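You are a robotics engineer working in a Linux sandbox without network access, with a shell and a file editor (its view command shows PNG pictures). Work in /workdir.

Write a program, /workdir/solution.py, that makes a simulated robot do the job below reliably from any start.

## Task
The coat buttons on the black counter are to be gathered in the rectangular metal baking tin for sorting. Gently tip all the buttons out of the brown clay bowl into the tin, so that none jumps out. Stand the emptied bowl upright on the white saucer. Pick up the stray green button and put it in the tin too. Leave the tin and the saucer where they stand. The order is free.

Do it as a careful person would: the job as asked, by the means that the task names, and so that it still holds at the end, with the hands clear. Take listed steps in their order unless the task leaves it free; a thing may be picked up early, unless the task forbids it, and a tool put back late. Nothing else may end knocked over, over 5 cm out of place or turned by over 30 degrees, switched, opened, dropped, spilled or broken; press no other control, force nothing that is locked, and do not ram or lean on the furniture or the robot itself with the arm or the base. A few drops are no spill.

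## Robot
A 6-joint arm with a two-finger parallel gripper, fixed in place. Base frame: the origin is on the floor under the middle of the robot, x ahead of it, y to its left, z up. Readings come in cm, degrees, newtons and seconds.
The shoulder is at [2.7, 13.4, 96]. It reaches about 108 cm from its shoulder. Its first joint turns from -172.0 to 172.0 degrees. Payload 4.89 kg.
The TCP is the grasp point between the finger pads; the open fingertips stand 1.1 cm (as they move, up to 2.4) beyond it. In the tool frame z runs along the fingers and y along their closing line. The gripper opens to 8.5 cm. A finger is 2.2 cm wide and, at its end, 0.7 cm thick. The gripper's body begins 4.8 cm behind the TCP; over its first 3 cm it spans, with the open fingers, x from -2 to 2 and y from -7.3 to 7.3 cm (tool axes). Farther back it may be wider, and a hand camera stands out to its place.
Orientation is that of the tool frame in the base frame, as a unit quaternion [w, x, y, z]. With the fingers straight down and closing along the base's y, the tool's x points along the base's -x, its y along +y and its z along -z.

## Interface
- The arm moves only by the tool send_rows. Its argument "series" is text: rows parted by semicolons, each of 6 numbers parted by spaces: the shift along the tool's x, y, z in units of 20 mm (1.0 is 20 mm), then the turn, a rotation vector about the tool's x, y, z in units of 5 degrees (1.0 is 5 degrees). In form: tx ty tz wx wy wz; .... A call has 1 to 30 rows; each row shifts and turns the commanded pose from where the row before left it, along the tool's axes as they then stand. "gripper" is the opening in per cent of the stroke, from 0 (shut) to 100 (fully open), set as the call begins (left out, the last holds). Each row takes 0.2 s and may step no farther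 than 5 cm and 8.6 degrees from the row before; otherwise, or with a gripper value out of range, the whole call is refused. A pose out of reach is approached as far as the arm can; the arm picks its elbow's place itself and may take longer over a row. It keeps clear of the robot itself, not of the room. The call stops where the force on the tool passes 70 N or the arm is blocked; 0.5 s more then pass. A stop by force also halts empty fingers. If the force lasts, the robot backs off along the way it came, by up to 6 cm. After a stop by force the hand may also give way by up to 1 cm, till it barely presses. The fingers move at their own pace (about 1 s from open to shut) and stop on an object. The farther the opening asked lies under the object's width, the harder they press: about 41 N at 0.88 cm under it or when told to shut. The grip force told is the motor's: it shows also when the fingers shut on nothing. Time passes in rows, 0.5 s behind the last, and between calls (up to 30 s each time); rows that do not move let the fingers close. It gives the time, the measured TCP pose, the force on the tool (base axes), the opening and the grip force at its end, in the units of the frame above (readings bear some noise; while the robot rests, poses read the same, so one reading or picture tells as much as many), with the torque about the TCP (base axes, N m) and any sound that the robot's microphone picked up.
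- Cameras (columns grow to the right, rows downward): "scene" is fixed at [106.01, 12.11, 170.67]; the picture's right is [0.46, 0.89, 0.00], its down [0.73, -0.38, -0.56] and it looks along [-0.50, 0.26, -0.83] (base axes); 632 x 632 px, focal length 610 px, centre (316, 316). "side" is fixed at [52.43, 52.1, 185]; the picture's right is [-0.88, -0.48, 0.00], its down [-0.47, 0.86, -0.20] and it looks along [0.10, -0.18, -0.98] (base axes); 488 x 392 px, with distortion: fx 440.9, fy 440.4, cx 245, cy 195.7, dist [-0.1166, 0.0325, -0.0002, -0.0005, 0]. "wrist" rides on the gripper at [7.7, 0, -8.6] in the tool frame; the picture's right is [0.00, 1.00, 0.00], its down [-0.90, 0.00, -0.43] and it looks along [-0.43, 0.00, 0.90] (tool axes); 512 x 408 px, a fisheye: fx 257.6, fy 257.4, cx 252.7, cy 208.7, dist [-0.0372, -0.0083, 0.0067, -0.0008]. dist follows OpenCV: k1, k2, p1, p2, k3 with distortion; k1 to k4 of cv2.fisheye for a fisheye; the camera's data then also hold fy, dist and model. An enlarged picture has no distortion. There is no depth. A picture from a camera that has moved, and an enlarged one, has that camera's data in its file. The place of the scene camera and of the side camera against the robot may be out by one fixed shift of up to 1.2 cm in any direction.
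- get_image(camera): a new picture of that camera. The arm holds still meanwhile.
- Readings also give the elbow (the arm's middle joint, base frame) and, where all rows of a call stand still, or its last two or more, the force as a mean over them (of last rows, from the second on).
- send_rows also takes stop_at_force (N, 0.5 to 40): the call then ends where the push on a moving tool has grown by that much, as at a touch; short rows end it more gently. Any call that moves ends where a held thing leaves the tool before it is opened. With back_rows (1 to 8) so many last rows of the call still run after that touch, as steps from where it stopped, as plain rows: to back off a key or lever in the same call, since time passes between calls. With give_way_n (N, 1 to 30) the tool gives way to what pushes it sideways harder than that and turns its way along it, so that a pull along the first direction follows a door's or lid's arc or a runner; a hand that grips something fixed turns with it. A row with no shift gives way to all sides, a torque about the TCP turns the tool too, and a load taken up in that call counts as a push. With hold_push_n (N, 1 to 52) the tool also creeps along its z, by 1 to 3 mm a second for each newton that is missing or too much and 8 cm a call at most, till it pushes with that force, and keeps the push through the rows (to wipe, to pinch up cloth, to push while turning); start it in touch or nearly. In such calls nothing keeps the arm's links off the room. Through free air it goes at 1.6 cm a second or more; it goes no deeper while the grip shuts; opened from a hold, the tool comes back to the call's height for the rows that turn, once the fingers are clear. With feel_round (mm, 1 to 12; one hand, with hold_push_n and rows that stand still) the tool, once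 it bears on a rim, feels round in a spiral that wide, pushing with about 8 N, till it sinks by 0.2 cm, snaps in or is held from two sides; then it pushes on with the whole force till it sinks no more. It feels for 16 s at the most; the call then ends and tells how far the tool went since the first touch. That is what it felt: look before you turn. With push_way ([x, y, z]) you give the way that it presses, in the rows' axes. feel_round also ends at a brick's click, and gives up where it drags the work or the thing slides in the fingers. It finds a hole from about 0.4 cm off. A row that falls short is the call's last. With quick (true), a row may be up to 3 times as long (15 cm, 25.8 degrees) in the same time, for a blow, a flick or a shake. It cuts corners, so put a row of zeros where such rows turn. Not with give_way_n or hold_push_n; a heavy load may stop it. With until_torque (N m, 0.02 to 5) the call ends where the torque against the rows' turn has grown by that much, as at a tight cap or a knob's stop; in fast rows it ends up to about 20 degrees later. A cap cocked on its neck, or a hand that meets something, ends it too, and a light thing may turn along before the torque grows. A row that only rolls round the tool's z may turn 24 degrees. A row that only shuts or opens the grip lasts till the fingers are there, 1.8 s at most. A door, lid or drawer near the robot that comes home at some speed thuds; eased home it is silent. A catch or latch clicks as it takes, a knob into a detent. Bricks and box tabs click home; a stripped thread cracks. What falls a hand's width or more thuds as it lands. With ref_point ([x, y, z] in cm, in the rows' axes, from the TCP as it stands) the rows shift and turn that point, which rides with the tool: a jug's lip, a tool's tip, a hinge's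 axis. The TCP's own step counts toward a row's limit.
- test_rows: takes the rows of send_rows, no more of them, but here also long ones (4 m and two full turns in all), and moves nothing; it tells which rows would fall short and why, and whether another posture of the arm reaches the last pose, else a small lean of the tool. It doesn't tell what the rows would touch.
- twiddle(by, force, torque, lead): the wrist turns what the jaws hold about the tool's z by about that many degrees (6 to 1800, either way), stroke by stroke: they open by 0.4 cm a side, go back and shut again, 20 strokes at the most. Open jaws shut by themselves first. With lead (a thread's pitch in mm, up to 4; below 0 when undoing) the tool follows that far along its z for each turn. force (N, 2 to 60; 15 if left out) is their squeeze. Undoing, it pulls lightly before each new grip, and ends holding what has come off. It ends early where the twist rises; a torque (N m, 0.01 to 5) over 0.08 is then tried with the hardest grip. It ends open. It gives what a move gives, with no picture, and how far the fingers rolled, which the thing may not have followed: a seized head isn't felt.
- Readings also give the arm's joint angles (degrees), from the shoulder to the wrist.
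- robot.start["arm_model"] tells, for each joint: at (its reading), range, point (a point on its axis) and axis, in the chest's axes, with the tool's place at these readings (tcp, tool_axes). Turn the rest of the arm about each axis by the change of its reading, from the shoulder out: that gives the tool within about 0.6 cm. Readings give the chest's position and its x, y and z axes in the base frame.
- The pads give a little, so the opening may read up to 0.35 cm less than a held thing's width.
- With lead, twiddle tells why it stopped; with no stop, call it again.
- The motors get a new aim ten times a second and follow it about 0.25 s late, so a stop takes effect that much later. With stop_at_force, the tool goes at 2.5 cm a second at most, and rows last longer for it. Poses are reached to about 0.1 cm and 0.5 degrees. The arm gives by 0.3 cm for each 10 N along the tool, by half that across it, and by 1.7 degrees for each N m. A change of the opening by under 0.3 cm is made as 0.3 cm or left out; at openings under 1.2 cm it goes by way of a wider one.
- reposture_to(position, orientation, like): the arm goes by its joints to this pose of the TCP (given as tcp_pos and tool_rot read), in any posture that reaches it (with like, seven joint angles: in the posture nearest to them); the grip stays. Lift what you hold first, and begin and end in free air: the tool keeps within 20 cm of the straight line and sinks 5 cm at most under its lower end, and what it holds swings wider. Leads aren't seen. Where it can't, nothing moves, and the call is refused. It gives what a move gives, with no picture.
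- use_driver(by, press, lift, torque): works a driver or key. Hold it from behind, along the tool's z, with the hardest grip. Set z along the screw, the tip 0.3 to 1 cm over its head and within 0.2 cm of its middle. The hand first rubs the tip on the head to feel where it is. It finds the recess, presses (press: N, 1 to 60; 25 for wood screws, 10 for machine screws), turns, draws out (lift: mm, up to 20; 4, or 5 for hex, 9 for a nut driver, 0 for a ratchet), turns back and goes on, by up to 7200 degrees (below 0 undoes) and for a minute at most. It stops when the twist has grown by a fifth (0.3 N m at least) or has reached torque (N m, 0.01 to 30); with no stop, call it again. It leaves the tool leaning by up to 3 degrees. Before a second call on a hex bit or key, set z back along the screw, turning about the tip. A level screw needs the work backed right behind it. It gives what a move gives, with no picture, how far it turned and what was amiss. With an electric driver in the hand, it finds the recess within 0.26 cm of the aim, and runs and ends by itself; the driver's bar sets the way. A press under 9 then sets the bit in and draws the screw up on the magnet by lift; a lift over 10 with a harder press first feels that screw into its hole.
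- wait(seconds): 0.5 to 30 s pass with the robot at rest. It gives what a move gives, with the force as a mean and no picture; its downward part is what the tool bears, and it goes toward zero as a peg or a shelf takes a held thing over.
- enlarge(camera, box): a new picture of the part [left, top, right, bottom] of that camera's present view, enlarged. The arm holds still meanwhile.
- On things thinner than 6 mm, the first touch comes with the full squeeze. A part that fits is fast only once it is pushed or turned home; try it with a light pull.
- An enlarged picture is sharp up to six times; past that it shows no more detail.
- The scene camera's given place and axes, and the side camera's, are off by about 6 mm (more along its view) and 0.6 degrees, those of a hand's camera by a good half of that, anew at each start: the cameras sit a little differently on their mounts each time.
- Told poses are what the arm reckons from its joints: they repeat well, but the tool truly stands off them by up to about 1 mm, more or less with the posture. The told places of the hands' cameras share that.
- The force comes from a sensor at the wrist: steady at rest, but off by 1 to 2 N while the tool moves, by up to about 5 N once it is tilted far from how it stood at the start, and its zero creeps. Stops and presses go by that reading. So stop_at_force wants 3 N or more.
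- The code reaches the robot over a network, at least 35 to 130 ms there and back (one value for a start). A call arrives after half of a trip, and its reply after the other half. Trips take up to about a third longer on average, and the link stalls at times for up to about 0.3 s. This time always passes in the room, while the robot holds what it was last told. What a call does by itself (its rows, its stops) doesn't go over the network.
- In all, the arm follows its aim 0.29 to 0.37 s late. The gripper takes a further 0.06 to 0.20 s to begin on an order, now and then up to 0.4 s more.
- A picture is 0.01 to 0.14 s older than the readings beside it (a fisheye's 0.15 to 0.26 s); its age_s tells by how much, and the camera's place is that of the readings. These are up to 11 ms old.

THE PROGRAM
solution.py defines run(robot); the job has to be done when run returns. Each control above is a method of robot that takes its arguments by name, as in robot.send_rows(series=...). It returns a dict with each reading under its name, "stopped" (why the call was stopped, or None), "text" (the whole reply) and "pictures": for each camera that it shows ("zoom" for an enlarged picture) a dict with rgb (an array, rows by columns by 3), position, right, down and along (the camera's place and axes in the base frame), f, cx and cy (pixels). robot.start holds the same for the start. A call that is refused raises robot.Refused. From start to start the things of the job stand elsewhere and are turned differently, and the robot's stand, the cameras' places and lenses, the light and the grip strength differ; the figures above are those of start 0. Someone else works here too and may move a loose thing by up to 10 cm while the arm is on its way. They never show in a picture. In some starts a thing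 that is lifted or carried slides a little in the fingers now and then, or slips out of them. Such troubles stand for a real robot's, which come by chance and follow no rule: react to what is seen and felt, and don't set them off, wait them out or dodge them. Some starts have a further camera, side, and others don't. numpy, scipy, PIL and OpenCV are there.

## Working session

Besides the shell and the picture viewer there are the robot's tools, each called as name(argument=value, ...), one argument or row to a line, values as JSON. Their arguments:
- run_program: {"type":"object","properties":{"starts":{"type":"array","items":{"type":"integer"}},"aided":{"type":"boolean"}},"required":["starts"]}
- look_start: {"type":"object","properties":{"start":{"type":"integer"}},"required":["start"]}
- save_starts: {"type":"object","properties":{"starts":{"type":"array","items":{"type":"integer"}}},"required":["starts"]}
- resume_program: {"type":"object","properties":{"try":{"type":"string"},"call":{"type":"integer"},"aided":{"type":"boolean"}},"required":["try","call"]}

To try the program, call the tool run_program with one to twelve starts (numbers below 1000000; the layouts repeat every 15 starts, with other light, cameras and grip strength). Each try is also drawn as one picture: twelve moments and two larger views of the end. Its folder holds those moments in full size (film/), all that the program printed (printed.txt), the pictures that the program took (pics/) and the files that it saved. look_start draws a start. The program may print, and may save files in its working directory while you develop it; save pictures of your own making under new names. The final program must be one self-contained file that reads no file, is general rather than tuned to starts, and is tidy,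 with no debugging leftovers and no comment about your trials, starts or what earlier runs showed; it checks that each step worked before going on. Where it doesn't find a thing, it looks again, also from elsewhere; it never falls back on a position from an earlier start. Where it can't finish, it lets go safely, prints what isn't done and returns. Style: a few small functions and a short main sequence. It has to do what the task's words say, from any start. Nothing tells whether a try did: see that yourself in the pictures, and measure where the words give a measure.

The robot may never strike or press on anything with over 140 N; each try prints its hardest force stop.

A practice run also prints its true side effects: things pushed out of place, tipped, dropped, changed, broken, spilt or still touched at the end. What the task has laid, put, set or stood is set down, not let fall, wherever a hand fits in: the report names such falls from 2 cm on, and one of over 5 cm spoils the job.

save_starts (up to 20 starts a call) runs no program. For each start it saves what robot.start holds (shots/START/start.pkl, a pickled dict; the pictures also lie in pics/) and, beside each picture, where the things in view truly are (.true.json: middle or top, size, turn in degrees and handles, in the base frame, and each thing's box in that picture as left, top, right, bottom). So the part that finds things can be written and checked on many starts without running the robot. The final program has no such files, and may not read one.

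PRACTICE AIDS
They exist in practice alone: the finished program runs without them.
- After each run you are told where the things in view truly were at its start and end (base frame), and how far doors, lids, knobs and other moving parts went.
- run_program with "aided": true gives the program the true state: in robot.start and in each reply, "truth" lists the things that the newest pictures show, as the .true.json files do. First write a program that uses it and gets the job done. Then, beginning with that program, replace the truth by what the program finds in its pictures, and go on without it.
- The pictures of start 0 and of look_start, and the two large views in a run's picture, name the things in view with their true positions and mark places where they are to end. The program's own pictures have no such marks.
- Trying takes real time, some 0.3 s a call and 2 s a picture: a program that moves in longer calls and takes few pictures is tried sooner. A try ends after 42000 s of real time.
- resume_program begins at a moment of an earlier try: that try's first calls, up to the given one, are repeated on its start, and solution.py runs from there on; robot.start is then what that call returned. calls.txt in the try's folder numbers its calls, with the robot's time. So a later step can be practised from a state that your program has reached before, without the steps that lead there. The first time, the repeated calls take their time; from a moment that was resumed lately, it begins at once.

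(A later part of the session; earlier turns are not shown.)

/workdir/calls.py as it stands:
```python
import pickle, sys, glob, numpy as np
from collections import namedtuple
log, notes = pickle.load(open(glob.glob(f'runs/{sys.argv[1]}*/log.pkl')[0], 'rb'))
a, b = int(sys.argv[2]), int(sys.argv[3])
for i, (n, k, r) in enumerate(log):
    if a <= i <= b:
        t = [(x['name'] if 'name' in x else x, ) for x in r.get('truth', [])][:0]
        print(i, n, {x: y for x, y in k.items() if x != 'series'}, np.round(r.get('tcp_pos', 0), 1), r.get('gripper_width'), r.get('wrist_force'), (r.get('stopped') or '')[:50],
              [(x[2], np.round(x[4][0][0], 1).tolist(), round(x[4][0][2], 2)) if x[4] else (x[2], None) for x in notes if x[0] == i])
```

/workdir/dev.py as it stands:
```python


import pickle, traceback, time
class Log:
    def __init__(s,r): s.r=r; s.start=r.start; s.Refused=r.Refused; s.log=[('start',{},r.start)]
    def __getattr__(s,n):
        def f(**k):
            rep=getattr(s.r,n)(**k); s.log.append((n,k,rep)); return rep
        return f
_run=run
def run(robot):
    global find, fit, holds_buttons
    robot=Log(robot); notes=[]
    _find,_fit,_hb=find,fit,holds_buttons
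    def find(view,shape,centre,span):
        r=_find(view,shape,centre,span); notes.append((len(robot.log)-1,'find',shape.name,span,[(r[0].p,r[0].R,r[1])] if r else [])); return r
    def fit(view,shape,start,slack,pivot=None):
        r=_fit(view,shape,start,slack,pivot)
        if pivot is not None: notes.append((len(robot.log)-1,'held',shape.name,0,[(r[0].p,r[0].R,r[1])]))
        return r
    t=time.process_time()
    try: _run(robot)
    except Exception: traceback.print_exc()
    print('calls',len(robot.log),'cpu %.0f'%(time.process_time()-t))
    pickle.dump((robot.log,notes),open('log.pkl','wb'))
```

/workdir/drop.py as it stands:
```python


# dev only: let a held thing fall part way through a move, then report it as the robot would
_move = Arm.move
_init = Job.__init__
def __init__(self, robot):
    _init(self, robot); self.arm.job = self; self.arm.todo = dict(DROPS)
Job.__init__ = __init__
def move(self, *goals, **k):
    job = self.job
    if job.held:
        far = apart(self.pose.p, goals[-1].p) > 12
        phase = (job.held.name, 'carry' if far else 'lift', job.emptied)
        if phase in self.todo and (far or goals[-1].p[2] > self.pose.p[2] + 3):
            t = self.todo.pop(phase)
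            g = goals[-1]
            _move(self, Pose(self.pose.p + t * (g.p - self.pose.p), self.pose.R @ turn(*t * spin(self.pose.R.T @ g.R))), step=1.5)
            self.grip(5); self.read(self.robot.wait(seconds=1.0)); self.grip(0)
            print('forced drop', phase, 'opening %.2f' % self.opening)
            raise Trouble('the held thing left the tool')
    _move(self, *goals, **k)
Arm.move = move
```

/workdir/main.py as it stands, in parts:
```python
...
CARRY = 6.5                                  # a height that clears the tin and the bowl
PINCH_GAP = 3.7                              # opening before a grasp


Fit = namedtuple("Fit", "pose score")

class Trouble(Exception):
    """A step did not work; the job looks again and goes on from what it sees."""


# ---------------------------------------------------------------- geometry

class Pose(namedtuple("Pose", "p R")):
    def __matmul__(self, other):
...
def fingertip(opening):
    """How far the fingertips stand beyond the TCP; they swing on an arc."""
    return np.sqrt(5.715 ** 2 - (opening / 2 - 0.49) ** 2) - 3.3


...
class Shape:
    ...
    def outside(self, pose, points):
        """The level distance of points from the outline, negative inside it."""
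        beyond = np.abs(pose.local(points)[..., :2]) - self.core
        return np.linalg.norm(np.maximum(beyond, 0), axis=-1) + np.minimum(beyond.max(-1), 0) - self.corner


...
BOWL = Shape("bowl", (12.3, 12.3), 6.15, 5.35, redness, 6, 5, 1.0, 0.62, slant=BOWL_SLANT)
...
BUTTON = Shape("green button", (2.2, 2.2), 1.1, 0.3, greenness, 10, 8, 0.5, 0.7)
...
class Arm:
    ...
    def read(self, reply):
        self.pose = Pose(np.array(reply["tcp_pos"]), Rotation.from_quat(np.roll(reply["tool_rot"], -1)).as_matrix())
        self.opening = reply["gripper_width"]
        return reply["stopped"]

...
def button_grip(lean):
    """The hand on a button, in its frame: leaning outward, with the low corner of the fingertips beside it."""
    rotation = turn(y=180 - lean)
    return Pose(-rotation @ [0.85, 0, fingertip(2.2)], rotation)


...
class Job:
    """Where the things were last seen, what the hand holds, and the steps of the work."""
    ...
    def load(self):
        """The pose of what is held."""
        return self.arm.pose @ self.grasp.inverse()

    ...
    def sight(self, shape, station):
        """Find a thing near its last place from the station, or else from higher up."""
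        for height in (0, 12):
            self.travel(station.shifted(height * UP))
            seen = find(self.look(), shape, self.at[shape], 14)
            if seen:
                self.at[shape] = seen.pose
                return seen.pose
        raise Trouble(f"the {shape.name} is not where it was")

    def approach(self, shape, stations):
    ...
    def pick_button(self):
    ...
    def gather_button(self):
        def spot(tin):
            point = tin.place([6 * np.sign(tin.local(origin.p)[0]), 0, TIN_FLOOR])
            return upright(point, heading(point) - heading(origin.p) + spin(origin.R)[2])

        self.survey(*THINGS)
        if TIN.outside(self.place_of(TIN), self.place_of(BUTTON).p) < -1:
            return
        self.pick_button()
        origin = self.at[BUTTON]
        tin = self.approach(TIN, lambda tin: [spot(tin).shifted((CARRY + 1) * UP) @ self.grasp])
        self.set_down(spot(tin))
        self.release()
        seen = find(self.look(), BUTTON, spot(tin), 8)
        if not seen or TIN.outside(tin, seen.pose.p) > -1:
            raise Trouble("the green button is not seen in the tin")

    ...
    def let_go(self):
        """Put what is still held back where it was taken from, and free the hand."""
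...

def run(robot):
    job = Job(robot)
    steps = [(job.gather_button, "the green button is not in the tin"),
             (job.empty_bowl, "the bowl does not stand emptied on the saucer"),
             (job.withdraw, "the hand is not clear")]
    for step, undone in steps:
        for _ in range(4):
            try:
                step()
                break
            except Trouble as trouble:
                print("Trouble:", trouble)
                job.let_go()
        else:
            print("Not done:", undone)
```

run_program(
  starts=[78,90,93],
  aided=true,
)

```text
start 78: the program ran to its end; ended at 350 s after 153 calls; force stops 0; side effects: none; picture: runs/012_start78/film.png
truly, at the start (base frame, cm): clay bowl middle [76.4, 16.9, 83.2], turned -157.0 degrees; baking tin middle [41.8, 51.8, 82.5], turned 139.0 degrees; coat button middle [78.0, 17.0, 81.1], turned -157.0 degrees; coat button middle [75.2, 15.9, 81.1], turned -157.0 degrees; coat button middle [75.7, 18.7, 81.1], turned -157.0 degrees; saucer middle [65.5, 32.5, 81.2], turned 136.0 degrees; coat button middle [93.0, 26.6, 80.7], turned -89.0 degrees
truly, at the end (base frame, cm): clay bowl middle [76.4, 16.9, 83.2], turned -157.0 degrees; baking tin middle [41.8, 51.8, 82.5], turned 139.0 degrees; coat button middle [78.0, 17.0, 81.1], turned -157.0 degrees; coat button middle [75.2, 15.9, 81.1], turned -157.0 degrees; coat button middle [75.7, 18.7, 81.1], turned -157.0 degrees; saucer middle [65.5, 32.5, 81.2], turned 136.0 degrees; coat button middle [93.4, 25.9, 80.7], turned -91.0 degrees; blender dial middle [84.9, 42.7, 87.2], turned to 0.0 degrees (shut 0.0, open 100.0); blender middle [90.8, 50.6, 89.3], turned -37.0 degrees; blender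 cord middle [91.2, 51.1, 81.3]; blender rotor middle [90.8, 50.6, 98.7], turned to 0.0 degrees (shut 0.0, open 360.0); sandwich press cord middle [120.6, 34.2, 88.4]; blender jug middle [88.5, 52.5, 107.9], turned 141.0 degrees; blender plug middle [97.4, 63.5, 90.0], turned -45.0 degrees; sandwich press plate middle [124.7, 8.7, 89.8], turned to -0.0 degrees (shut 0.0, open 100.0); coffee maker switch middle [69.7, 57.5, 82.1], turned to -12.0 degrees (shut -12.0, open 12.0)
truly, parts that move: blender dial turns from 0 (shut) to 100 (open) degrees: 0 at the start, 0 to 0 on the way, 0 at the end; blender rotor turns from 0 (shut) to 360 (open) degrees: 0 at the start, 0 to 0 on the way, 0 at the end; coffee maker lid turns from 0 (shut) to 93 (open) degrees: -0 at the start, -0 to -0 on the way, -0 at the end; coffee maker switch turns from -12 (shut) to 12 (open) degrees: -12 at the start, -12 to -12 on the way, -12 at the end; sandwich press plate turns from 0 (shut) to 100 (open) degrees: -0 at the start, -0 to -0 on the way, -0 at the end
20/1.05 ok 2.17 2.17; 20/1.25 ok 2.17 2.17; 20/0.85 ok 2.17 2.17; 20/1.45 ok 2.17 2.17; 20/0.65 ok 2.17 2.17; 28/1.05 ok 2.17 2.17; 28/1.25 ok 2.17 2.17; 28/0.85 ok 2.17 2.17; 28/1.45 ok 2.17 2.17; 28/0.65 ok 2.17 2.17
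calls 154 cpu 8

start 90: the program ran to its end; ended at 356 s after 154 calls; force stops 0; side effects: none; picture: runs/012_start90/film.png
truly, at the start (base frame, cm): clay bowl middle [80.8, 23.2, 83.2], turned -168.0 degrees; baking tin middle [54.4, 51.6, 82.5], turned -45.0 degrees; coat button middle [82.4, 23.0, 81.1], turned -168.0 degrees; coat button middle [79.4, 22.4, 81.1], turned -168.0 degrees; coat button middle [80.4, 25.0, 81.1], turned -168.0 degrees; saucer middle [85.4, 44.6, 81.2], turned -132.0 degrees; coat button middle [96.1, 37.4, 80.7], turned -74.0 degrees
truly, at the end (base frame, cm): 
truly, parts that move: blender dial turns from 0 (shut) to 100 (open) degrees: 0 at the start, 0 to 0 on the way, 0 at the end; blender rotor turns from 0 (shut) to 360 (open) degrees: 0 at the start, 0 to 0 on the way, 0 at the end; coffee maker switch turns from -12 (shut) to 12 (open) degrees: -12 at the start, -12 to -12 on the way, -12 at the end
20/1.05 ok 2.20 2.20; 20/1.25 ok 2.20 2.15; 20/0.85 ok 2.20 2.20; 20/1.45 ok 2.15 2.15; 20/0.65 the fingers missed the green but; 28/1.05 ok 2.20 2.20; 28/1.25 ok 2.20 2.20; 28/0.85 the fingers missed the green but; 28/1.45 ok 2.15 2.15; 28/0.65 stopped in row 1: the held thing
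calls 155 cpu 10

start 93: the program ran to its end; ended at 349 s after 153 calls; force stops 0; side effects: none; picture: runs/012_start93/film.png
truly, at the start (base frame, cm): clay bowl middle [76.4, 16.9, 83.2], turned -157.0 degrees; baking tin middle [41.8, 51.8, 82.5], turned 139.0 degrees; coat button middle [78.0, 17.0, 81.1], turned -157.0 degrees; coat button middle [75.2, 15.9, 81.1], turned -157.0 degrees; coat button middle [75.7, 18.7, 81.1], turned -157.0 degrees; saucer middle [65.5, 32.5, 81.2], turned 136.0 degrees; coat button middle [93.0, 26.5, 80.7], turned -89.0 degrees
truly, at the end (base frame, cm): clay bowl middle [76.4, 16.9, 83.2], turned -157.0 degrees; baking tin middle [41.8, 51.8, 82.5], turned 139.0 degrees; coat button middle [78.0, 17.0, 81.1], turned -157.0 degrees; coat button middle [75.2, 15.9, 81.1], turned -157.0 degrees; coat button middle [75.7, 18.7, 81.1], turned -157.0 degrees; saucer middle [65.5, 32.5, 81.2], turned 136.0 degrees; coat button middle [93.3, 25.7, 80.7], turned -93.0 degrees; blender dial middle [84.9, 42.7, 87.2], turned to 0.0 degrees (shut 0.0, open 100.0); blender middle [90.9, 50.6, 89.3], turned -37.0 degrees; blender cord middle [91.2, 51.1, 81.3]; blender rotor middle [90.9, 50.6, 98.7], turned to 0.0 degrees (shut 0.0, open 360.0); sandwich press cord middle [120.7, 34.2, 88.4]; blender jug middle [88.5, 52.5, 107.9], turned 141.0 degrees; sandwich press plate middle [124.7, 8.7, 89.8], turned to -0.0 degrees (shut 0.0, open 100.0); blender plug middle [97.4, 63.5, 90.0], turned -45.0 degrees; coffee maker switch middle [69.7, 57.5, 82.1], turned to -12.0 degrees (shut -12.0, open 12.0)
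truly, parts that move: blender dial turns from 0 (shut) to 100 (open) degrees: 0 at the start, 0 to 0 on the way, 0 at the end; blender rotor turns from 0 (shut) to 360 (open) degrees: 0 at the start, 0 to 0 on the way, 0 at the end; coffee maker lid turns from 0 (shut) to 93 (open) degrees: -0 at the start, -0 to -0 on the way, -0 at the end; coffee maker switch turns from -12 (shut) to 12 (open) degrees: -12 at the start, -12 to -12 on the way, -12 at the end; sandwich press plate turns from 0 (shut) to 100 (open) degrees: -0 at the start, -0 to -0 on the way, -0 at the end
20/1.05 ok 2.16 2.16; 20/1.25 ok 2.16 2.16; 20/0.85 ok 2.16 2.16; 20/1.45 ok 2.16 2.16; 20/0.65 ok 2.16 2.16; 28/1.05 ok 2.16 2.16; 28/1.25 ok 2.16 2.16; 28/0.85 ok 2.16 2.16; 28/1.45 ok 2.16 2.16; 28/0.65 ok 2.16 2.16
calls 154 cpu 8
```

```bash
cd /workdir && cp main.py solution.py && python pinch.py 012
```

```text
19.7 012_start90   41 ahead  0.32 side  0.07 cz  0.05 w 2.20 f 0.0 1.7 
19.8 012_start78   41 ahead  0.27 side  0.04 cz  0.01 w 2.17 f 2.1 3.5 
19.8 012_start90   11 ahead  0.12 side  0.04 cz  0.07 w 2.20 f 0.7 2.7 
19.8 012_start90   56 ahead -0.19 side  0.03 cz  0.03 w 2.15 f 0.2 2.3 
19.9 012_start78   56 ahead -0.26 side -0.00 cz  0.02 w 2.17 f 2.4 3.8 
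19.9 012_start78   11 ahead  0.07 side  0.11 cz  0.02 w 2.17 f 2.0 3.8 
20.0 012_start93   56 ahead -0.25 side  0.11 cz -0.00 w 2.16 f 2.3 4.9 
20.0 012_start93   26 ahead  0.03 side  0.06 cz  0.03 w 2.16 f 2.6 3.8 
20.1 012_start93   41 ahead  0.31 side  0.07 cz  0.01 w 2.16 f 2.2 4.4 
20.2 012_start78   26 ahead -0.16 side  0.19 cz  0.01 w 2.17 f 1.7 3.1 
20.2 012_start93   71 ahead  0.44 side  0.05 cz  0.00 w 2.16 f 2.2 3.8 
20.2 012_start78   71 ahead  0.52 side  0.02 cz  0.01 w 2.17 f 1.7 3.4 
20.2 012_start90   26 ahead -0.09 side  0.12 cz  0.04 w 2.20 f 0.3 2.1 
20.3 012_start90   71 ahead  0.48 side  0.17 cz  0.40 w 0.00 f 0.6 6.8 
20.5 012_start93   11 ahead  0.10 side  0.06 cz  0.00 w 2.16 f 2.6 4.0 
27.7 012_start93  116 ahead  0.45 side  0.03 cz  0.01 w 2.16 f 2.9 4.3 
27.8 012_start90  144 ahead  0.44 side  0.08 cz  0.03 w 2.15 f 0.5 2.2 LOST
27.8 012_start78  116 ahead  0.40 side  0.01 cz  0.02 w 2.17 f 2.4 3.9 
27.8 012_start90  115 ahead  0.48 side  0.13 cz  0.32 w 0.00 f 0.2 5.0 
28.0 012_start90   85 ahead  0.18 side -0.01 cz  0.03 w 2.20 f 0.2 2.1 
28.0 012_start78  131 ahead -0.16 side  0.15 cz  0.02 w 2.17 f 2.6 3.8 
28.1 012_start78   86 ahead  0.19 side  0.15 cz -0.02 w 2.17 f 1.8 4.2 
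28.1 012_start93  101 ahead -0.15 side  0.12 cz -0.02 w 2.16 f 2.5 4.6 
28.1 012_start93  131 ahead -0.23 side  0.13 cz  0.01 w 2.16 f 2.7 3.7 
28.1 012_start93   86 ahead  0.07 side  0.06 cz  0.01 w 2.16 f 2.7 4.7 
28.1 012_start93  146 ahead  0.46 side  0.10 cz  0.01 w 2.16 f 2.2 3.9 
28.3 012_start90  100 ahead -0.05 side  0.06 cz  0.08 w 2.20 f 0.8 1.7 
28.3 012_start90  129 ahead -0.23 side  0.08 cz  0.03 w 2.15 f 0.1 1.5 
28.4 012_start78  146 ahead  0.46 side  0.12 cz  0.01 w 2.17 f 2.4 3.9 
28.4 012_start78  101 ahead -0.13 side  0.05 cz  0.00 w 2.17 f 2.1 3.6 
```

```bash
cd /workdir && cp main.py main_v1.py && python - <<'EOF'
s=open('main.py').read()
def rep(a,b):
    global s
    assert s.count(a)==1,(s.count(a),a)
    s=s.replace(a,b)
rep('''PINCH_GAP = 3.7                              # opening before a grasp


Fit''','''PINCH_GAP = 3.7                              # opening before a grasp

Fit''')
rep('''    """A step did not work; the job looks again and goes on from what it sees."""
''','''    """A step did not work; the job looks again and goes on from what it sees."""


class Postponed(Exception):
    """A step has to wait for the other one."""
''')
rep("[0.85, 0, fingertip(2.2)]","[0.75 + lean / 55, 0, fingertip(2.2)]")
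rep('''                return seen.pose
        raise Trouble(f"the {shape.name} is not where it was")''','''                return seen.pose
        del self.at[shape]
        raise Trouble(f"the {shape.name} is not where it was")''')
rep('''            return
        self.pick_button()
''','''            return
        if not self.emptied and BOWL in self.at and BOWL.outside(self.at[BOWL], self.at[BUTTON].p) < 3:
            raise Postponed
        self.pick_button()
''')
s=s[:s.index('\n\ndef run(robot):')]+'''
    def attempt(self, step):
        """Do a step, afresh each time it goes wrong; returns whether it got done."""
        for _ in range(4):
            try:
                step()
                return True
            except Postponed:
                break
            except Trouble as trouble:
                print("Trouble:", trouble)
                self.let_go()
        return False


def run(robot):
    job = Job(robot)
    gathered = job.attempt(job.gather_button)
    if not job.attempt(job.empty_bowl):
        print("Not done: the bowl does not stand emptied on the saucer")
    if not (gathered or job.attempt(job.gather_button)):
        print("Not done: the green button is not in the tin")
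    if not job.attempt(job.withdraw):
        print("Not done: the hand is not clear")
'''
open('main.py','w').write(s)
EOF
diff main_v1.py main.py | head -90
(cat main.py; echo; echo "DROPS = {('green button','carry',False): 0.45, ('bowl','carry',False): 0.4}"; cat drop.py dev.py) > solution.py && python -c "import solution"
```

```text
30d29
< 
37a37,40
> class Postponed(Exception):
>     """A step has to wait for the other one."""
> 
> 
373c376
<     return Pose(-rotation @ [0.85, 0, fingertip(2.2)], rotation)
---
>     return Pose(-rotation @ [0.75 + lean / 55, 0, fingertip(2.2)], rotation)
470a474
>         del self.at[shape]
548a553,554
>         if not self.emptied and BOWL in self.at and BOWL.outside(self.at[BOWL], self.at[BUTTON].p) < 3:
>             raise Postponed
604,610c610,611
< 
< def run(robot):
<     job = Job(robot)
<     steps = [(job.gather_button, "the green button is not in the tin"),
<              (job.empty_bowl, "the bowl does not stand emptied on the saucer"),
<              (job.withdraw, "the hand is not clear")]
<     for step, undone in steps:
---
>     def attempt(self, step):
>         """Do a step, afresh each time it goes wrong; returns whether it got done."""
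613a615,616
>                 return True
>             except Postponed:
617,619c620,632
<                 job.let_go()
<         else:
<             print("Not done:", undone)
---
>                 self.let_go()
>         return False
> 
> 
> def run(robot):
>     job = Job(robot)
>     gathered = job.attempt(job.gather_button)
>     if not job.attempt(job.empty_bowl):
>         print("Not done: the bowl does not stand emptied on the saucer")
>     if not (gathered or job.attempt(job.gather_button)):
>         print("Not done: the green button is not in the tin")
>     if not job.attempt(job.withdraw):
>         print("Not done: the hand is not clear")
```

run_program(
  starts=[76,79,80,83],
  aided=true,
)

```text
start 76: the program ran to its end; ended at 317 s after 159 calls; force stops 0; side effects: peanut bowl tipped; picture: runs/013_start76/film.png
truly, at the start (base frame, cm): clay bowl middle [70.4, 37.6, 83.2], turned 104.0 degrees; baking tin middle [42.8, 59.2, 82.5], turned -59.0 degrees; coat button middle [70.3, 36.0, 81.1], turned 104.0 degrees; coat button middle [69.6, 38.9, 81.1], turned 104.0 degrees; coat button middle [72.3, 38.1, 81.1], turned 104.0 degrees; saucer middle [89.0, 32.9, 81.2], turned 152.0 degrees; coat button middle [77.3, 23.0, 80.7], turned 93.0 degrees
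truly, at the end (base frame, cm): 
truly, parts that move: blender dial turns from 0 (shut) to 100 (open) degrees: 0 at the start, 0 to 0 on the way, 0 at the end; coffee maker lid turns from 0 (shut) to 93 (open) degrees: -0 at the start, -0 to -0 on the way, -0 at the end; coffee maker switch turns from -12 (shut) to 12 (open) degrees: -12 at the start, -12 to -12 on the way, -12 at the end; blender rotor turns from 0 (shut) to 360 (open) degrees: 0 at the start, 0 to 0 on the way, 0 at the end; corner cupboard latch turns from 0 (shut) to 90 (open) degrees: -0 at the start, -0 to -0 on the way, -0 at the end; corner cupboard door bolt slides from 0 (shut) to 30 (open) mm: 0 at the start, 0 to 0 on the way, 0 at the end
forced drop ('green button', 'carry', False) opening 0.00
Trouble: the held thing left the tool
forced drop ('bowl', 'carry', False) opening 0.00
Trouble: the held thing left the tool
Trouble: the bowl is not found
Trouble: the bowl is not found
Trouble: the bowl is not found
Not done: the bowl does not stand emptied on the saucer
Trouble: the fingers missed the green button
Trouble: the fingers missed the green button
Trouble: the fingers missed the green button
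Trouble: the fingers missed the green button
Not done: the green button is not in the tin
calls 160 cpu 29

start 79: the program ran to its end; ended at 218 s after 89 calls; force stops 0; side effects: none; picture: runs/013_start79/film.png
truly, at the start (base frame, cm): clay bowl middle [70.9, 26.5, 83.2], turned -17.0 degrees; baking tin middle [39.6, 65.5, 82.5], turned 150.0 degrees; coat button middle [69.6, 27.4, 81.1], turned -16.0 degrees; coat button middle [72.5, 26.6, 81.1], turned -16.0 degrees; coat button middle [70.4, 24.7, 81.1], turned -16.0 degrees; saucer middle [72.8, 50.5, 81.2], turned 133.0 degrees; coat button middle [84.6, 27.9, 80.7], turned -51.0 degrees; white side plate middle [-22.7, 65.1, 90.6], turned -46.0 degrees
truly, at the end (base frame, cm): clay bowl middle [72.8, 50.5, 83.7], turned -25.0 degrees; baking tin middle [39.6, 65.5, 82.5], turned 150.0 degrees; coat button middle [41.4, 63.8, 81.5], turned 60.0 degrees; coat button middle [41.6, 63.6, 81.1], turned 107.0 degrees; coat button middle [39.5, 65.7, 81.1], turned 109.0 degrees; saucer middle [72.8, 50.5, 81.2], turned 133.0 degrees; coat button middle [44.9, 62.5, 81.1], turned -7.0 degrees; blender dial middle [81.4, 53.3, 87.2], turned to 0.0 degrees (shut 0.0, open 100.0); blender jug middle [85.0, 63.1, 107.9], turned 141.0 degrees; blender lid middle [87.4, 61.1, 120.3], turned -36.0 degrees; blender rotor middle [87.3, 61.2, 98.7], turned to 0.0 degrees (shut 0.0, open 360.0)
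truly, parts that move: blender dial turns from 0 (shut) to 100 (open) degrees: 0 at the start, 0 to 0 on the way, 0 at the end; coffee maker lid turns from 0 (shut) to 93 (open) degrees: -0 at the start, -0 to -0 on the way, -0 at the end; coffee maker switch turns from -12 (shut) to 12 (open) degrees: -12 at the start, -12 to -12 on the way, -12 at the end; blender rotor turns from 0 (shut) to 360 (open) degrees: 0 at the start, 0 to 0 on the way, 0 at the end; sandwich press plate turns from 0 (shut) to 100 (open) degrees: -0 at the start, -0 to -0 on the way, -0 at the end; corner cupboard door bolt slides from 0 (shut) to 30 (open) mm: 0 at the start, 0 to 0 on the way, 0 at the end; corner cupboard latch turns from 0 (shut) to 90 (open) degrees: -0 at the start, -0 to -0 on the way, -0 at the end; rice cooker key slides from 0 (shut) to 12 (open) mm: -0 at the start, -0 to -0 on the way, -0 at the end
forced drop ('green button', 'carry', False) opening 0.00
Trouble: the held thing left the tool
forced drop ('bowl', 'carry', False) opening 0.00
Trouble: the held thing left the tool
calls 90 cpu 13

start 80: the program ran to its end; ended at 256 s after 140 calls; force stops 0; side effects: peanut bowl tipped; picture: runs/013_start80/film.png
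truly, at the start (base frame, cm): clay bowl middle [65.5, 33.0, 83.2], turned 51.0 degrees; baking tin middle [43.8, 55.2, 82.5], turned -45.0 degrees; coat button middle [64.1, 32.1, 81.1], turned 51.0 degrees; coat button middle [66.0, 34.5, 81.1], turned 51.0 degrees; coat button middle [67.0, 31.8, 81.1], turned 51.0 degrees; saucer middle [72.0, 48.7, 81.2], turned 157.0 degrees; coat button middle [78.2, 23.1, 80.7], turned -149.0 degrees
truly, at the end (base frame, cm): clay bowl middle [55.4, 39.9, 84.7], turned 13.0 degrees; baking tin middle [43.7, 55.2, 82.5], turned -45.0 degrees; coat button middle [54.4, 41.0, 83.2], turned -3.0 degrees; coat button middle [56.4, 41.2, 82.2], turned 26.0 degrees; coat button middle [55.1, 39.4, 81.8], turned -7.0 degrees; saucer middle [72.0, 48.7, 81.2], turned 157.0 degrees; coat button middle [56.2, 39.9, 82.1], turned -174.0 degrees; blender dial middle [81.4, 53.3, 87.2], turned to 0.0 degrees (shut 0.0, open 100.0); blender lid middle [87.4, 61.1, 120.3], turned -36.0 degrees; blender jug middle [85.0, 63.1, 107.9], turned 141.0 degrees; blender rotor middle [87.3, 61.2, 98.7], turned to 0.0 degrees (shut 0.0, open 360.0)
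truly, parts that move: blender dial turns from 0 (shut) to 100 (open) degrees: 0 at the start, 0 to 0 on the way, 0 at the end; coffee maker lid turns from 0 (shut) to 93 (open) degrees: -0 at the start, -0 to -0 on the way, -0 at the end; blender rotor turns from 0 (shut) to 360 (open) degrees: 0 at the start, 0 to 0 on the way, 0 at the end; sandwich press plate turns from 0 (shut) to 100 (open) degrees: -0 at the start, -0 to -0 on the way, -0 at the end; corner cupboard latch turns from 0 (shut) to 90 (open) degrees: -0 at the start, -0 to -0 on the way, -0 at the end; coffee maker switch turns from -12 (shut) to 12 (open) degrees: -12 at the start, -12 to -12 on the way, -12 at the end; corner cupboard door bolt slides from 0 (shut) to 30 (open) mm: 0 at the start, 0 to 0 on the way, 0 at the end
forced drop ('green button', 'carry', False) opening 0.00
Trouble: the held thing left the tool
forced drop ('bowl', 'carry', False) opening 0.00
Trouble: the held thing left the tool
Trouble: the bowl is not found
Trouble: the bowl is not found
Trouble: the bowl is not found
Not done: the bowl does not stand emptied on the saucer
Trouble: the green button is not where it was
Trouble: the green button is not found
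Trouble: the green button is not found
Trouble: the green button is not found
Not done: the green button is not in the tin
calls 141 cpu 32

start 83: the program ran to its end; ended at 290 s after 163 calls; force stops 0; side effects: peanut bowl tipped; picture: runs/013_start83/film.png
truly, at the start (base frame, cm): clay bowl middle [64.7, 25.8, 83.2], turned -4.0 degrees; baking tin middle [41.9, 53.7, 82.5], turned 143.0 degrees; coat button middle [63.2, 26.4, 81.1], turned -4.0 degrees; coat button middle [66.2, 26.2, 81.1], turned -4.0 degrees; coat button middle [64.6, 23.9, 81.1], turned -4.0 degrees; saucer middle [75.6, 39.0, 81.2], turned 62.0 degrees; coat button middle [79.1, 11.2, 80.7], turned -90.0 degrees
truly, at the end (base frame, cm): clay bowl middle [55.3, 36.6, 84.7], turned -52.0 degrees; baking tin middle [41.9, 53.7, 82.5], turned 143.0 degrees; coat button middle [54.9, 38.3, 82.4], turned -89.0 degrees; coat button middle [56.4, 36.5, 81.2], turned -129.0 degrees; coat button middle [54.0, 36.3, 82.1], turned -79.0 degrees; saucer middle [75.6, 39.0, 81.2], turned 62.0 degrees; coat button middle [55.9, 34.4, 81.5], turned -156.0 degrees; blender dial middle [81.4, 46.3, 87.2], turned to 0.0 degrees (shut 0.0, open 100.0); blender lid middle [87.4, 54.0, 120.3], turned -36.0 degrees; blender jug middle [85.0, 56.0, 107.9], turned 141.0 degrees; blender rotor middle [87.3, 54.1, 98.7], turned to 0.0 degrees (shut 0.0, open 360.0)
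truly, parts that move: blender dial turns from 0 (shut) to 100 (open) degrees: 0 at the start, 0 to 0 on the way, 0 at the end; blender rotor turns from 0 (shut) to 360 (open) degrees: 0 at the start, 0 to 0 on the way, 0 at the end; coffee maker lid turns from 0 (shut) to 93 (open) degrees: -0 at the start, -0 to -0 on the way, -0 at the end; coffee maker switch turns from -12 (shut) to 12 (open) degrees: -12 at the start, -12 to -12 on the way, -12 at the end; sandwich press plate turns from 0 (shut) to 100 (open) degrees: -0 at the start, -0 to -0 on the way, -0 at the end; corner cupboard latch turns from 0 (shut) to 90 (open) degrees: -0 at the start, -0 to -0 on the way, -0 at the end; corner cupboard door bolt slides from 0 (shut) to 30 (open) mm: 0 at the start, 0 to 0 on the way, 0 at the end
forced drop ('green button', 'carry', False) opening 0.00
Trouble: the held thing left the tool
Trouble: the green button is not found
Trouble: the green button is not found
Trouble: the green button is not found
forced drop ('bowl', 'carry', False) opening 0.00
Trouble: the held thing left the tool
Trouble: the bowl is not found
Trouble: the bowl is not found
Trouble: the bowl is not found
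Not done: the bowl does not stand emptied on the saucer
Trouble: the green button is not found
Trouble: the green button is not found
Trouble: the green button is not found
Trouble: the green button is not found
Not done: the green button is not in the tin
calls 164 cpu 37
```

```bash
cd /workdir && cp main.py solution.py
```

```text
(no output)
```

View /workdir/runs/013_start80/film.png

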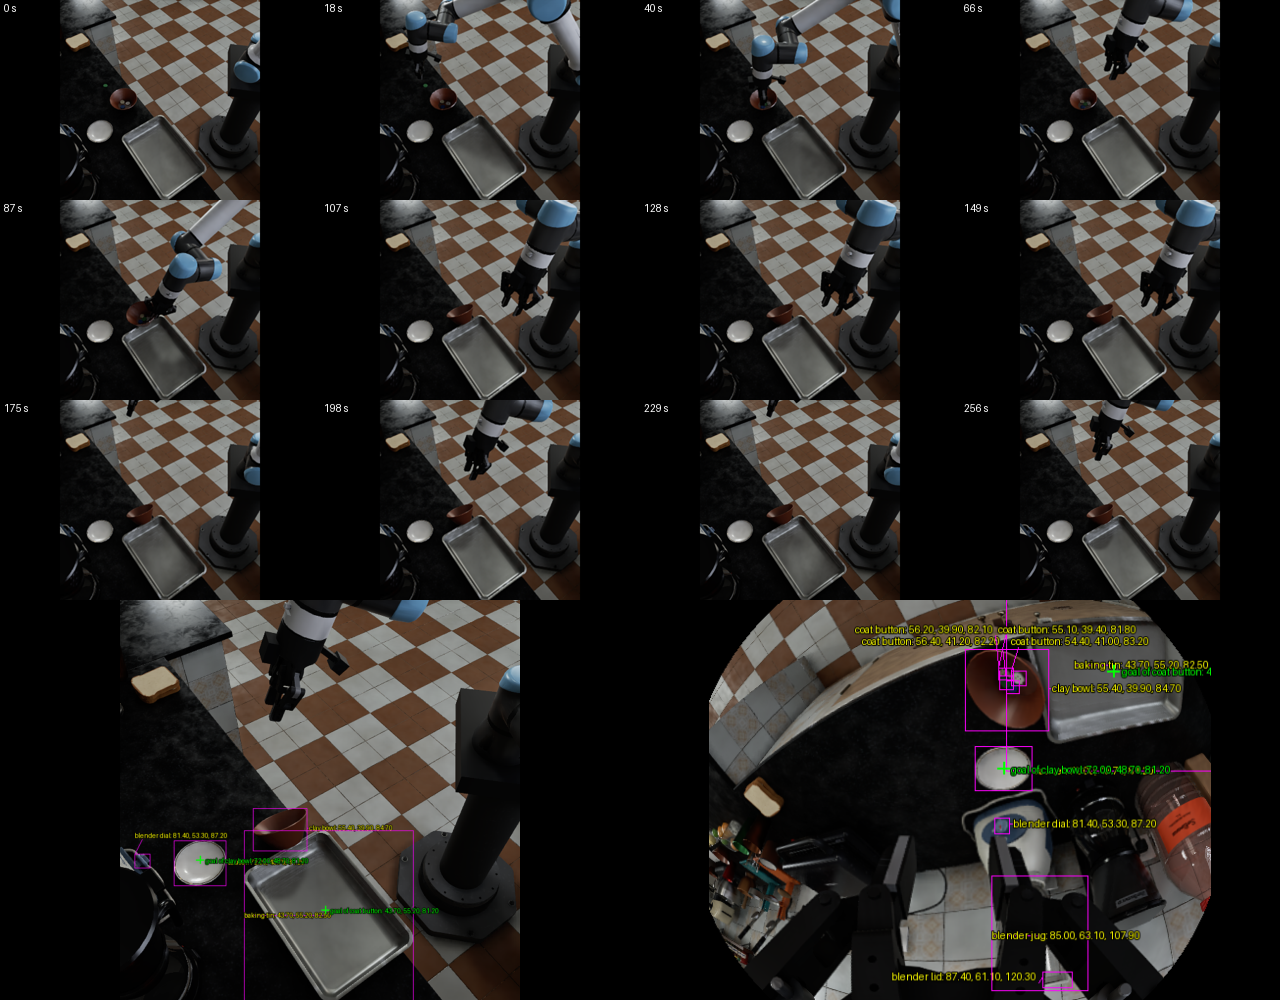

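```bash
cd /workdir && cmp main.py solution.py; python - <<'EOF'
import pickle,glob
for s in (76,80,83):
    L,N=pickle.load(open(f'runs/013_start{s}/log.pkl','rb'))
    w=[i for i,(n,k,r) in enumerate(L) if n=='wait']
    print(s,w,[i for i,(n,k,r) in enumerate(L) if n=='get_image' and i>w[1]][:8])
    for i in range(w[1]-2,w[1]+8):
        r=L[i][2]
        print('  ',i,L[i][0],L[i][1].get('gripper'),r.get('tcp_pos'),r.get('gripper_width'),[(t['centre'],t['tilt']) for t in r.get('truth',[]) if t['name']=='clay bowl'])
EOF
```

```text
76 [15, 38] [43, 45, 47, 49, 50, 51, 56, 58]
   36 send_rows None [51.59, 47.34, 93.03] 0.51 [([56.7, 48.1, 90.1], 9)]
   37 send_rows 59 [51.6, 47.34, 93.1] 5.05 [([58.7, 43.9, 84.8], 62)]
   38 wait None [51.6, 47.34, 93.1] 5.05 [([58.7, 43.9, 84.8], 62)]
   39 send_rows 0 [51.6, 47.34, 93.1] 0.0 [([58.7, 43.9, 84.8], 62)]
   40 send_rows 44 [51.6, 47.34, 93.1] 3.81 [([58.7, 43.9, 84.8], 62)]
   41 send_rows None [49.99, 47.13, 97.77] 3.81 [([58.7, 43.9, 84.8], 62)]
   42 send_rows None [61.37, 23.5, 114.1] 3.81 [([58.7, 43.9, 84.8], 62)]
   43 get_image None None None [([58.7, 43.9, 84.8], 62)]
   44 send_rows None [51.29, 39.34, 113.97] 3.81 [([58.7, 43.9, 84.8], 62)]
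   45 get_image None None None [([58.7, 43.9, 84.8], 62)]
80 [15, 42] [47, 49, 51, 53, 54, 55, 60, 62]
   40 send_rows None [48.82, 43.34, 93.11] 0.65 [([54.0, 43.6, 90.1], 10)]
   41 send_rows 59 [48.84, 43.27, 93.06] 4.97 [([55.4, 39.9, 84.7], 40)]
   42 wait None [48.84, 43.27, 93.06] 4.97 [([55.4, 39.9, 84.7], 40)]
   43 send_rows 0 [48.84, 43.27, 93.06] 0.0 [([55.4, 39.9, 84.7], 40)]
   44 send_rows 44 [48.84, 43.27, 93.06] 3.82 [([55.4, 39.9, 84.7], 40)]
   45 send_rows None [47.24, 43.04, 97.78] 3.82 [([55.4, 39.9, 84.7], 40)]
   46 send_rows None [60.58, 24.5, 114.03] 3.82 [([55.4, 39.9, 84.7], 40)]
   47 get_image None None None [([55.4, 39.9, 84.7], 40)]
   48 send_rows None [50.53, 40.3, 113.95] 3.82 [([55.4, 39.9, 84.7], 40)]
   49 get_image None None None [([55.4, 39.9, 84.7], 40)]
83 [17, 72] [77, 79, 81, 83, 84, 85, 90, 92]
   70 send_rows None [47.62, 38.47, 93.08] 0.44 [([52.8, 39.0, 90.0], 9)]
   71 send_rows 59 [47.67, 38.44, 93.02] 5.04 [([55.4, 36.7, 84.7], 63)]
   72 wait None [47.67, 38.44, 93.03] 5.04 [([55.3, 36.6, 84.7], 62)]
   73 send_rows 0 [47.66, 38.44, 93.04] 0.0 [([55.3, 36.6, 84.7], 62)]
   74 send_rows 44 [47.66, 38.44, 93.04] 3.8 [([55.3, 36.6, 84.7], 62)]
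   75 send_rows None [45.94, 38.32, 97.76] 3.8 [([55.3, 36.6, 84.7], 62)]
   76 send_rows None [64.64, 12.74, 113.96] 3.8 [([55.3, 36.6, 84.7], 62)]
   77 get_image None None None [([55.3, 36.6, 84.7], 62)]
   78 send_rows None [57.89, 30.28, 113.99] 3.8 [([55.3, 36.6, 84.7], 62)]
   79 get_image None None None [([55.3, 36.6, 84.7], 62)]
```

```bash
cd /workdir && python calls.py 013_start76 14 24 | cut -c1-330; echo ...; python calls.py 013_start76 90 118 | cut -c1-300; python - <<'EOF'
import pickle
L,N=pickle.load(open('runs/013_start76/log.pkl','rb'))
for i in (16,30,43,100,110): print(i,[(t['centre'],t['tilt']) for t in L[i][2].get('truth',[]) if 'button' in t['name']])
EOF
```

```text
14 send_rows {'gripper': 59} [63.8 36.8 90. ] 5.05 [0.5, -0.4, -0.4]  []
15 wait {'seconds': 1.0} [63.8 36.8 90. ] 5.05 [0.6, -0.6, -0.5]  []
16 send_rows {'gripper': 0} [63.8 36.8 90. ] 0.0 [0.4, -0.6, -0.4]  []
17 send_rows {'gripper': 44} [63.8 36.8 90. ] 3.81 [0.8, -0.5, -0.6]  []
18 send_rows {} [63.1 36.4 95. ] 3.81 [0.2, -0.2, -0.9]  []
19 send_rows {} [ 61.4  23.3 114. ] 3.81 [0.4, -0.3, -1.3]  []
20 get_image {'camera': 'wrist'} 0 None None  [('tin', [43.4, 58.7, 80.5], np.float64(0.87)), ('bowl', [70.4, 37.3, 80.5], np.float64(0.88)), ('saucer', [88.9, 32.5, 80.5], np.float64(1.0)), ('green button', [63.6, 37.5, 80.5], np.float64(1.0))]
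21 send_rows {} [ 51.3  39.4 114. ] 3.81 [0.0, -0.4, -0.9]  []
22 get_image {'camera': 'wrist'} 0 None None  [('tin', [43.0, 59.2, 80.5], np.float64(0.82)), ('bowl', [70.3, 37.4, 80.5], np.float64(0.88)), ('saucer', [88.8, 32.6, 80.5], np.float64(1.0)), ('green button', [63.5, 37.5, 80.5], np.float64(1.0))]
23 send_rows {} [ 61.2  23.4 114. ] 3.81 [0.1, 0.0, -0.9]  []
24 get_image {'camera': 'wrist'} 0 None None  [('tin', [43.4, 58.7, 80.5], np.float64(0.85)), ('bowl', [70.4, 37.3, 80.5], np.float64(0.89)), ('saucer', [88.8, 32.5, 80.5], np.float64(1.0))]
...
90 get_image {'camera': 'side'} 0 None None  [('bowl', None)]
91 send_rows {'gripper': 44} [ 65.8   5.3 113.9] 3.81 [0.4, 0.0, -0.7]  []
92 send_rows {} [64.  37.5 90.5] 3.81 [0.4, -0.8, -0.3]  []
93 get_image {'camera': 'wrist'} 0 None None  [('green button', [63.3, 37.4, 80.5], np.float64(1.0))]
94 send_rows {} [63.8 37.7 90.5] 3.81 [0.7, -0.5, -0.7]  []
95 send_rows {'stop_at_force': 5} [63.7 37.6 84.5] 3.81 [0.4, 0.2, -0.3]  []
96 send_rows {'stop_at_force': 4} [63.7 37.6 83.2] 3.81 [-0.1, -0.1, 0.7] stopped in row 16: the force on the tool changed b []
97 send_rows {'gripper': 0} [63.7 37.6 83.4] 0.0 [-0.6, -0.6, 4.8]  []
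98 send_rows {'gripper': 44} [63.7 37.6 83.4] 3.81 [0.5, -0.3, -1.0]  []
99 send_rows {} [63.1 37.3 88.1] 3.81 [0.5, -0.4, -1.3]  []
100 send_rows {} [63.1 37.3 89.3] 3.81 [0.4, 0.0, -1.0]  []
101 send_rows {} [ 61.4  23.4 114. ] 3.81 [0.1, -0.3, -1.5]  []
102 get_image {'camera': 'wrist'} 0 None None  [('tin', [43.4, 58.7, 80.5], np.float64(0.74)), ('bowl', None), ('saucer', [88.9, 32.5, 80.5], np.float64(1.0)), ('green button', [63.3, 37.4, 80.5], np.float64(1.0))]
103 send_rows {} [ 51.3  39.3 114. ] 3.81 [0.1, -0.7, -1.4]  []
104 get_image {'camera': 'wrist'} 0 None None  [('tin', [42.9, 59.2, 80.5], np.float64(0.82)), ('bowl', None), ('saucer', [88.7, 32.5, 80.5], np.float64(1.0)), ('green button', [63.2, 37.4, 80.5], np.float64(1.0))]
105 send_rows {} [ 36.9  51.4 114. ] 3.81 [0.3, -0.4, -1.8]  []
106 get_image {'camera': 'wrist'} 0 None None  [('bowl', None)]
107 send_rows {} [ 65.6   5.1 113.8] 3.81 [0.1, 0.0, -0.9]  []
108 get_image {'camera': 'wrist'} 0 None None  [('bowl', None)]
109 get_image {'camera': 'scene'} 0 None None  [('bowl', None)]
110 get_image {'camera': 'side'} 0 None None  [('bowl', None)]
111 send_rows {'gripper': 44} [ 65.6   5.1 113.8] 3.81 [0.1, 0.1, -0.8]  []
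112 send_rows {} [63.7 37.6 90.5] 3.81 [0.6, -0.2, -0.7]  []
113 get_image {'camera': 'wrist'} 0 None None  [('green button', [63.2, 37.5, 80.5], np.float64(1.0))]
114 send_rows {} [63.8 37.7 90.4] 3.81 [0.7, -0.4, -0.5]  []
115 send_rows {'stop_at_force': 5} [63.8 37.8 84.6] 3.81 [0.6, -0.1, -0.4]  []
116 send_rows {'stop_at_force': 4} [63.7 37.7 83.1] 3.81 [0.5, 0.1, 0.4] stopped in row 17: the force on the tool changed b []
117 send_rows {'gripper': 0} [63.6 37.7 83.4] 0.0 [-0.6, -0.5, 5.9]  []
118 send_rows {'gripper': 44} [63.6 37.7 83.4] 3.81 [0.5, -0.1, -0.9]  []
16 [([70.3, 36.0, 81.1], 0), ([69.6, 38.9, 81.1], 0), ([72.3, 38.1, 81.1], 0), ([63.4, 37.6, 80.7], 180)]
30 [([70.3, 36.0, 81.1], 0), ([69.6, 38.9, 81.1], 0), ([72.3, 38.1, 81.1], 0), ([63.4, 37.6, 80.7], 180)]
43 [([59.8, 43.7, 81.3], 11), ([63.8, 40.0, 80.7], 180), ([61.5, 41.1, 81.3], 168), ([63.4, 37.6, 80.7], 180)]
100 []
110 []
```

```bash
cd /workdir && cp main.py solution.py && awk 'length>120' solution.py; grep -nE "truth|pickle|open\(|debug|TODO" solution.py; python -c "import solution; print('ok')"; md5sum solution.py
```

```text
ok
2daeb8f5f658e0127148f90598b59980  solution.py
```

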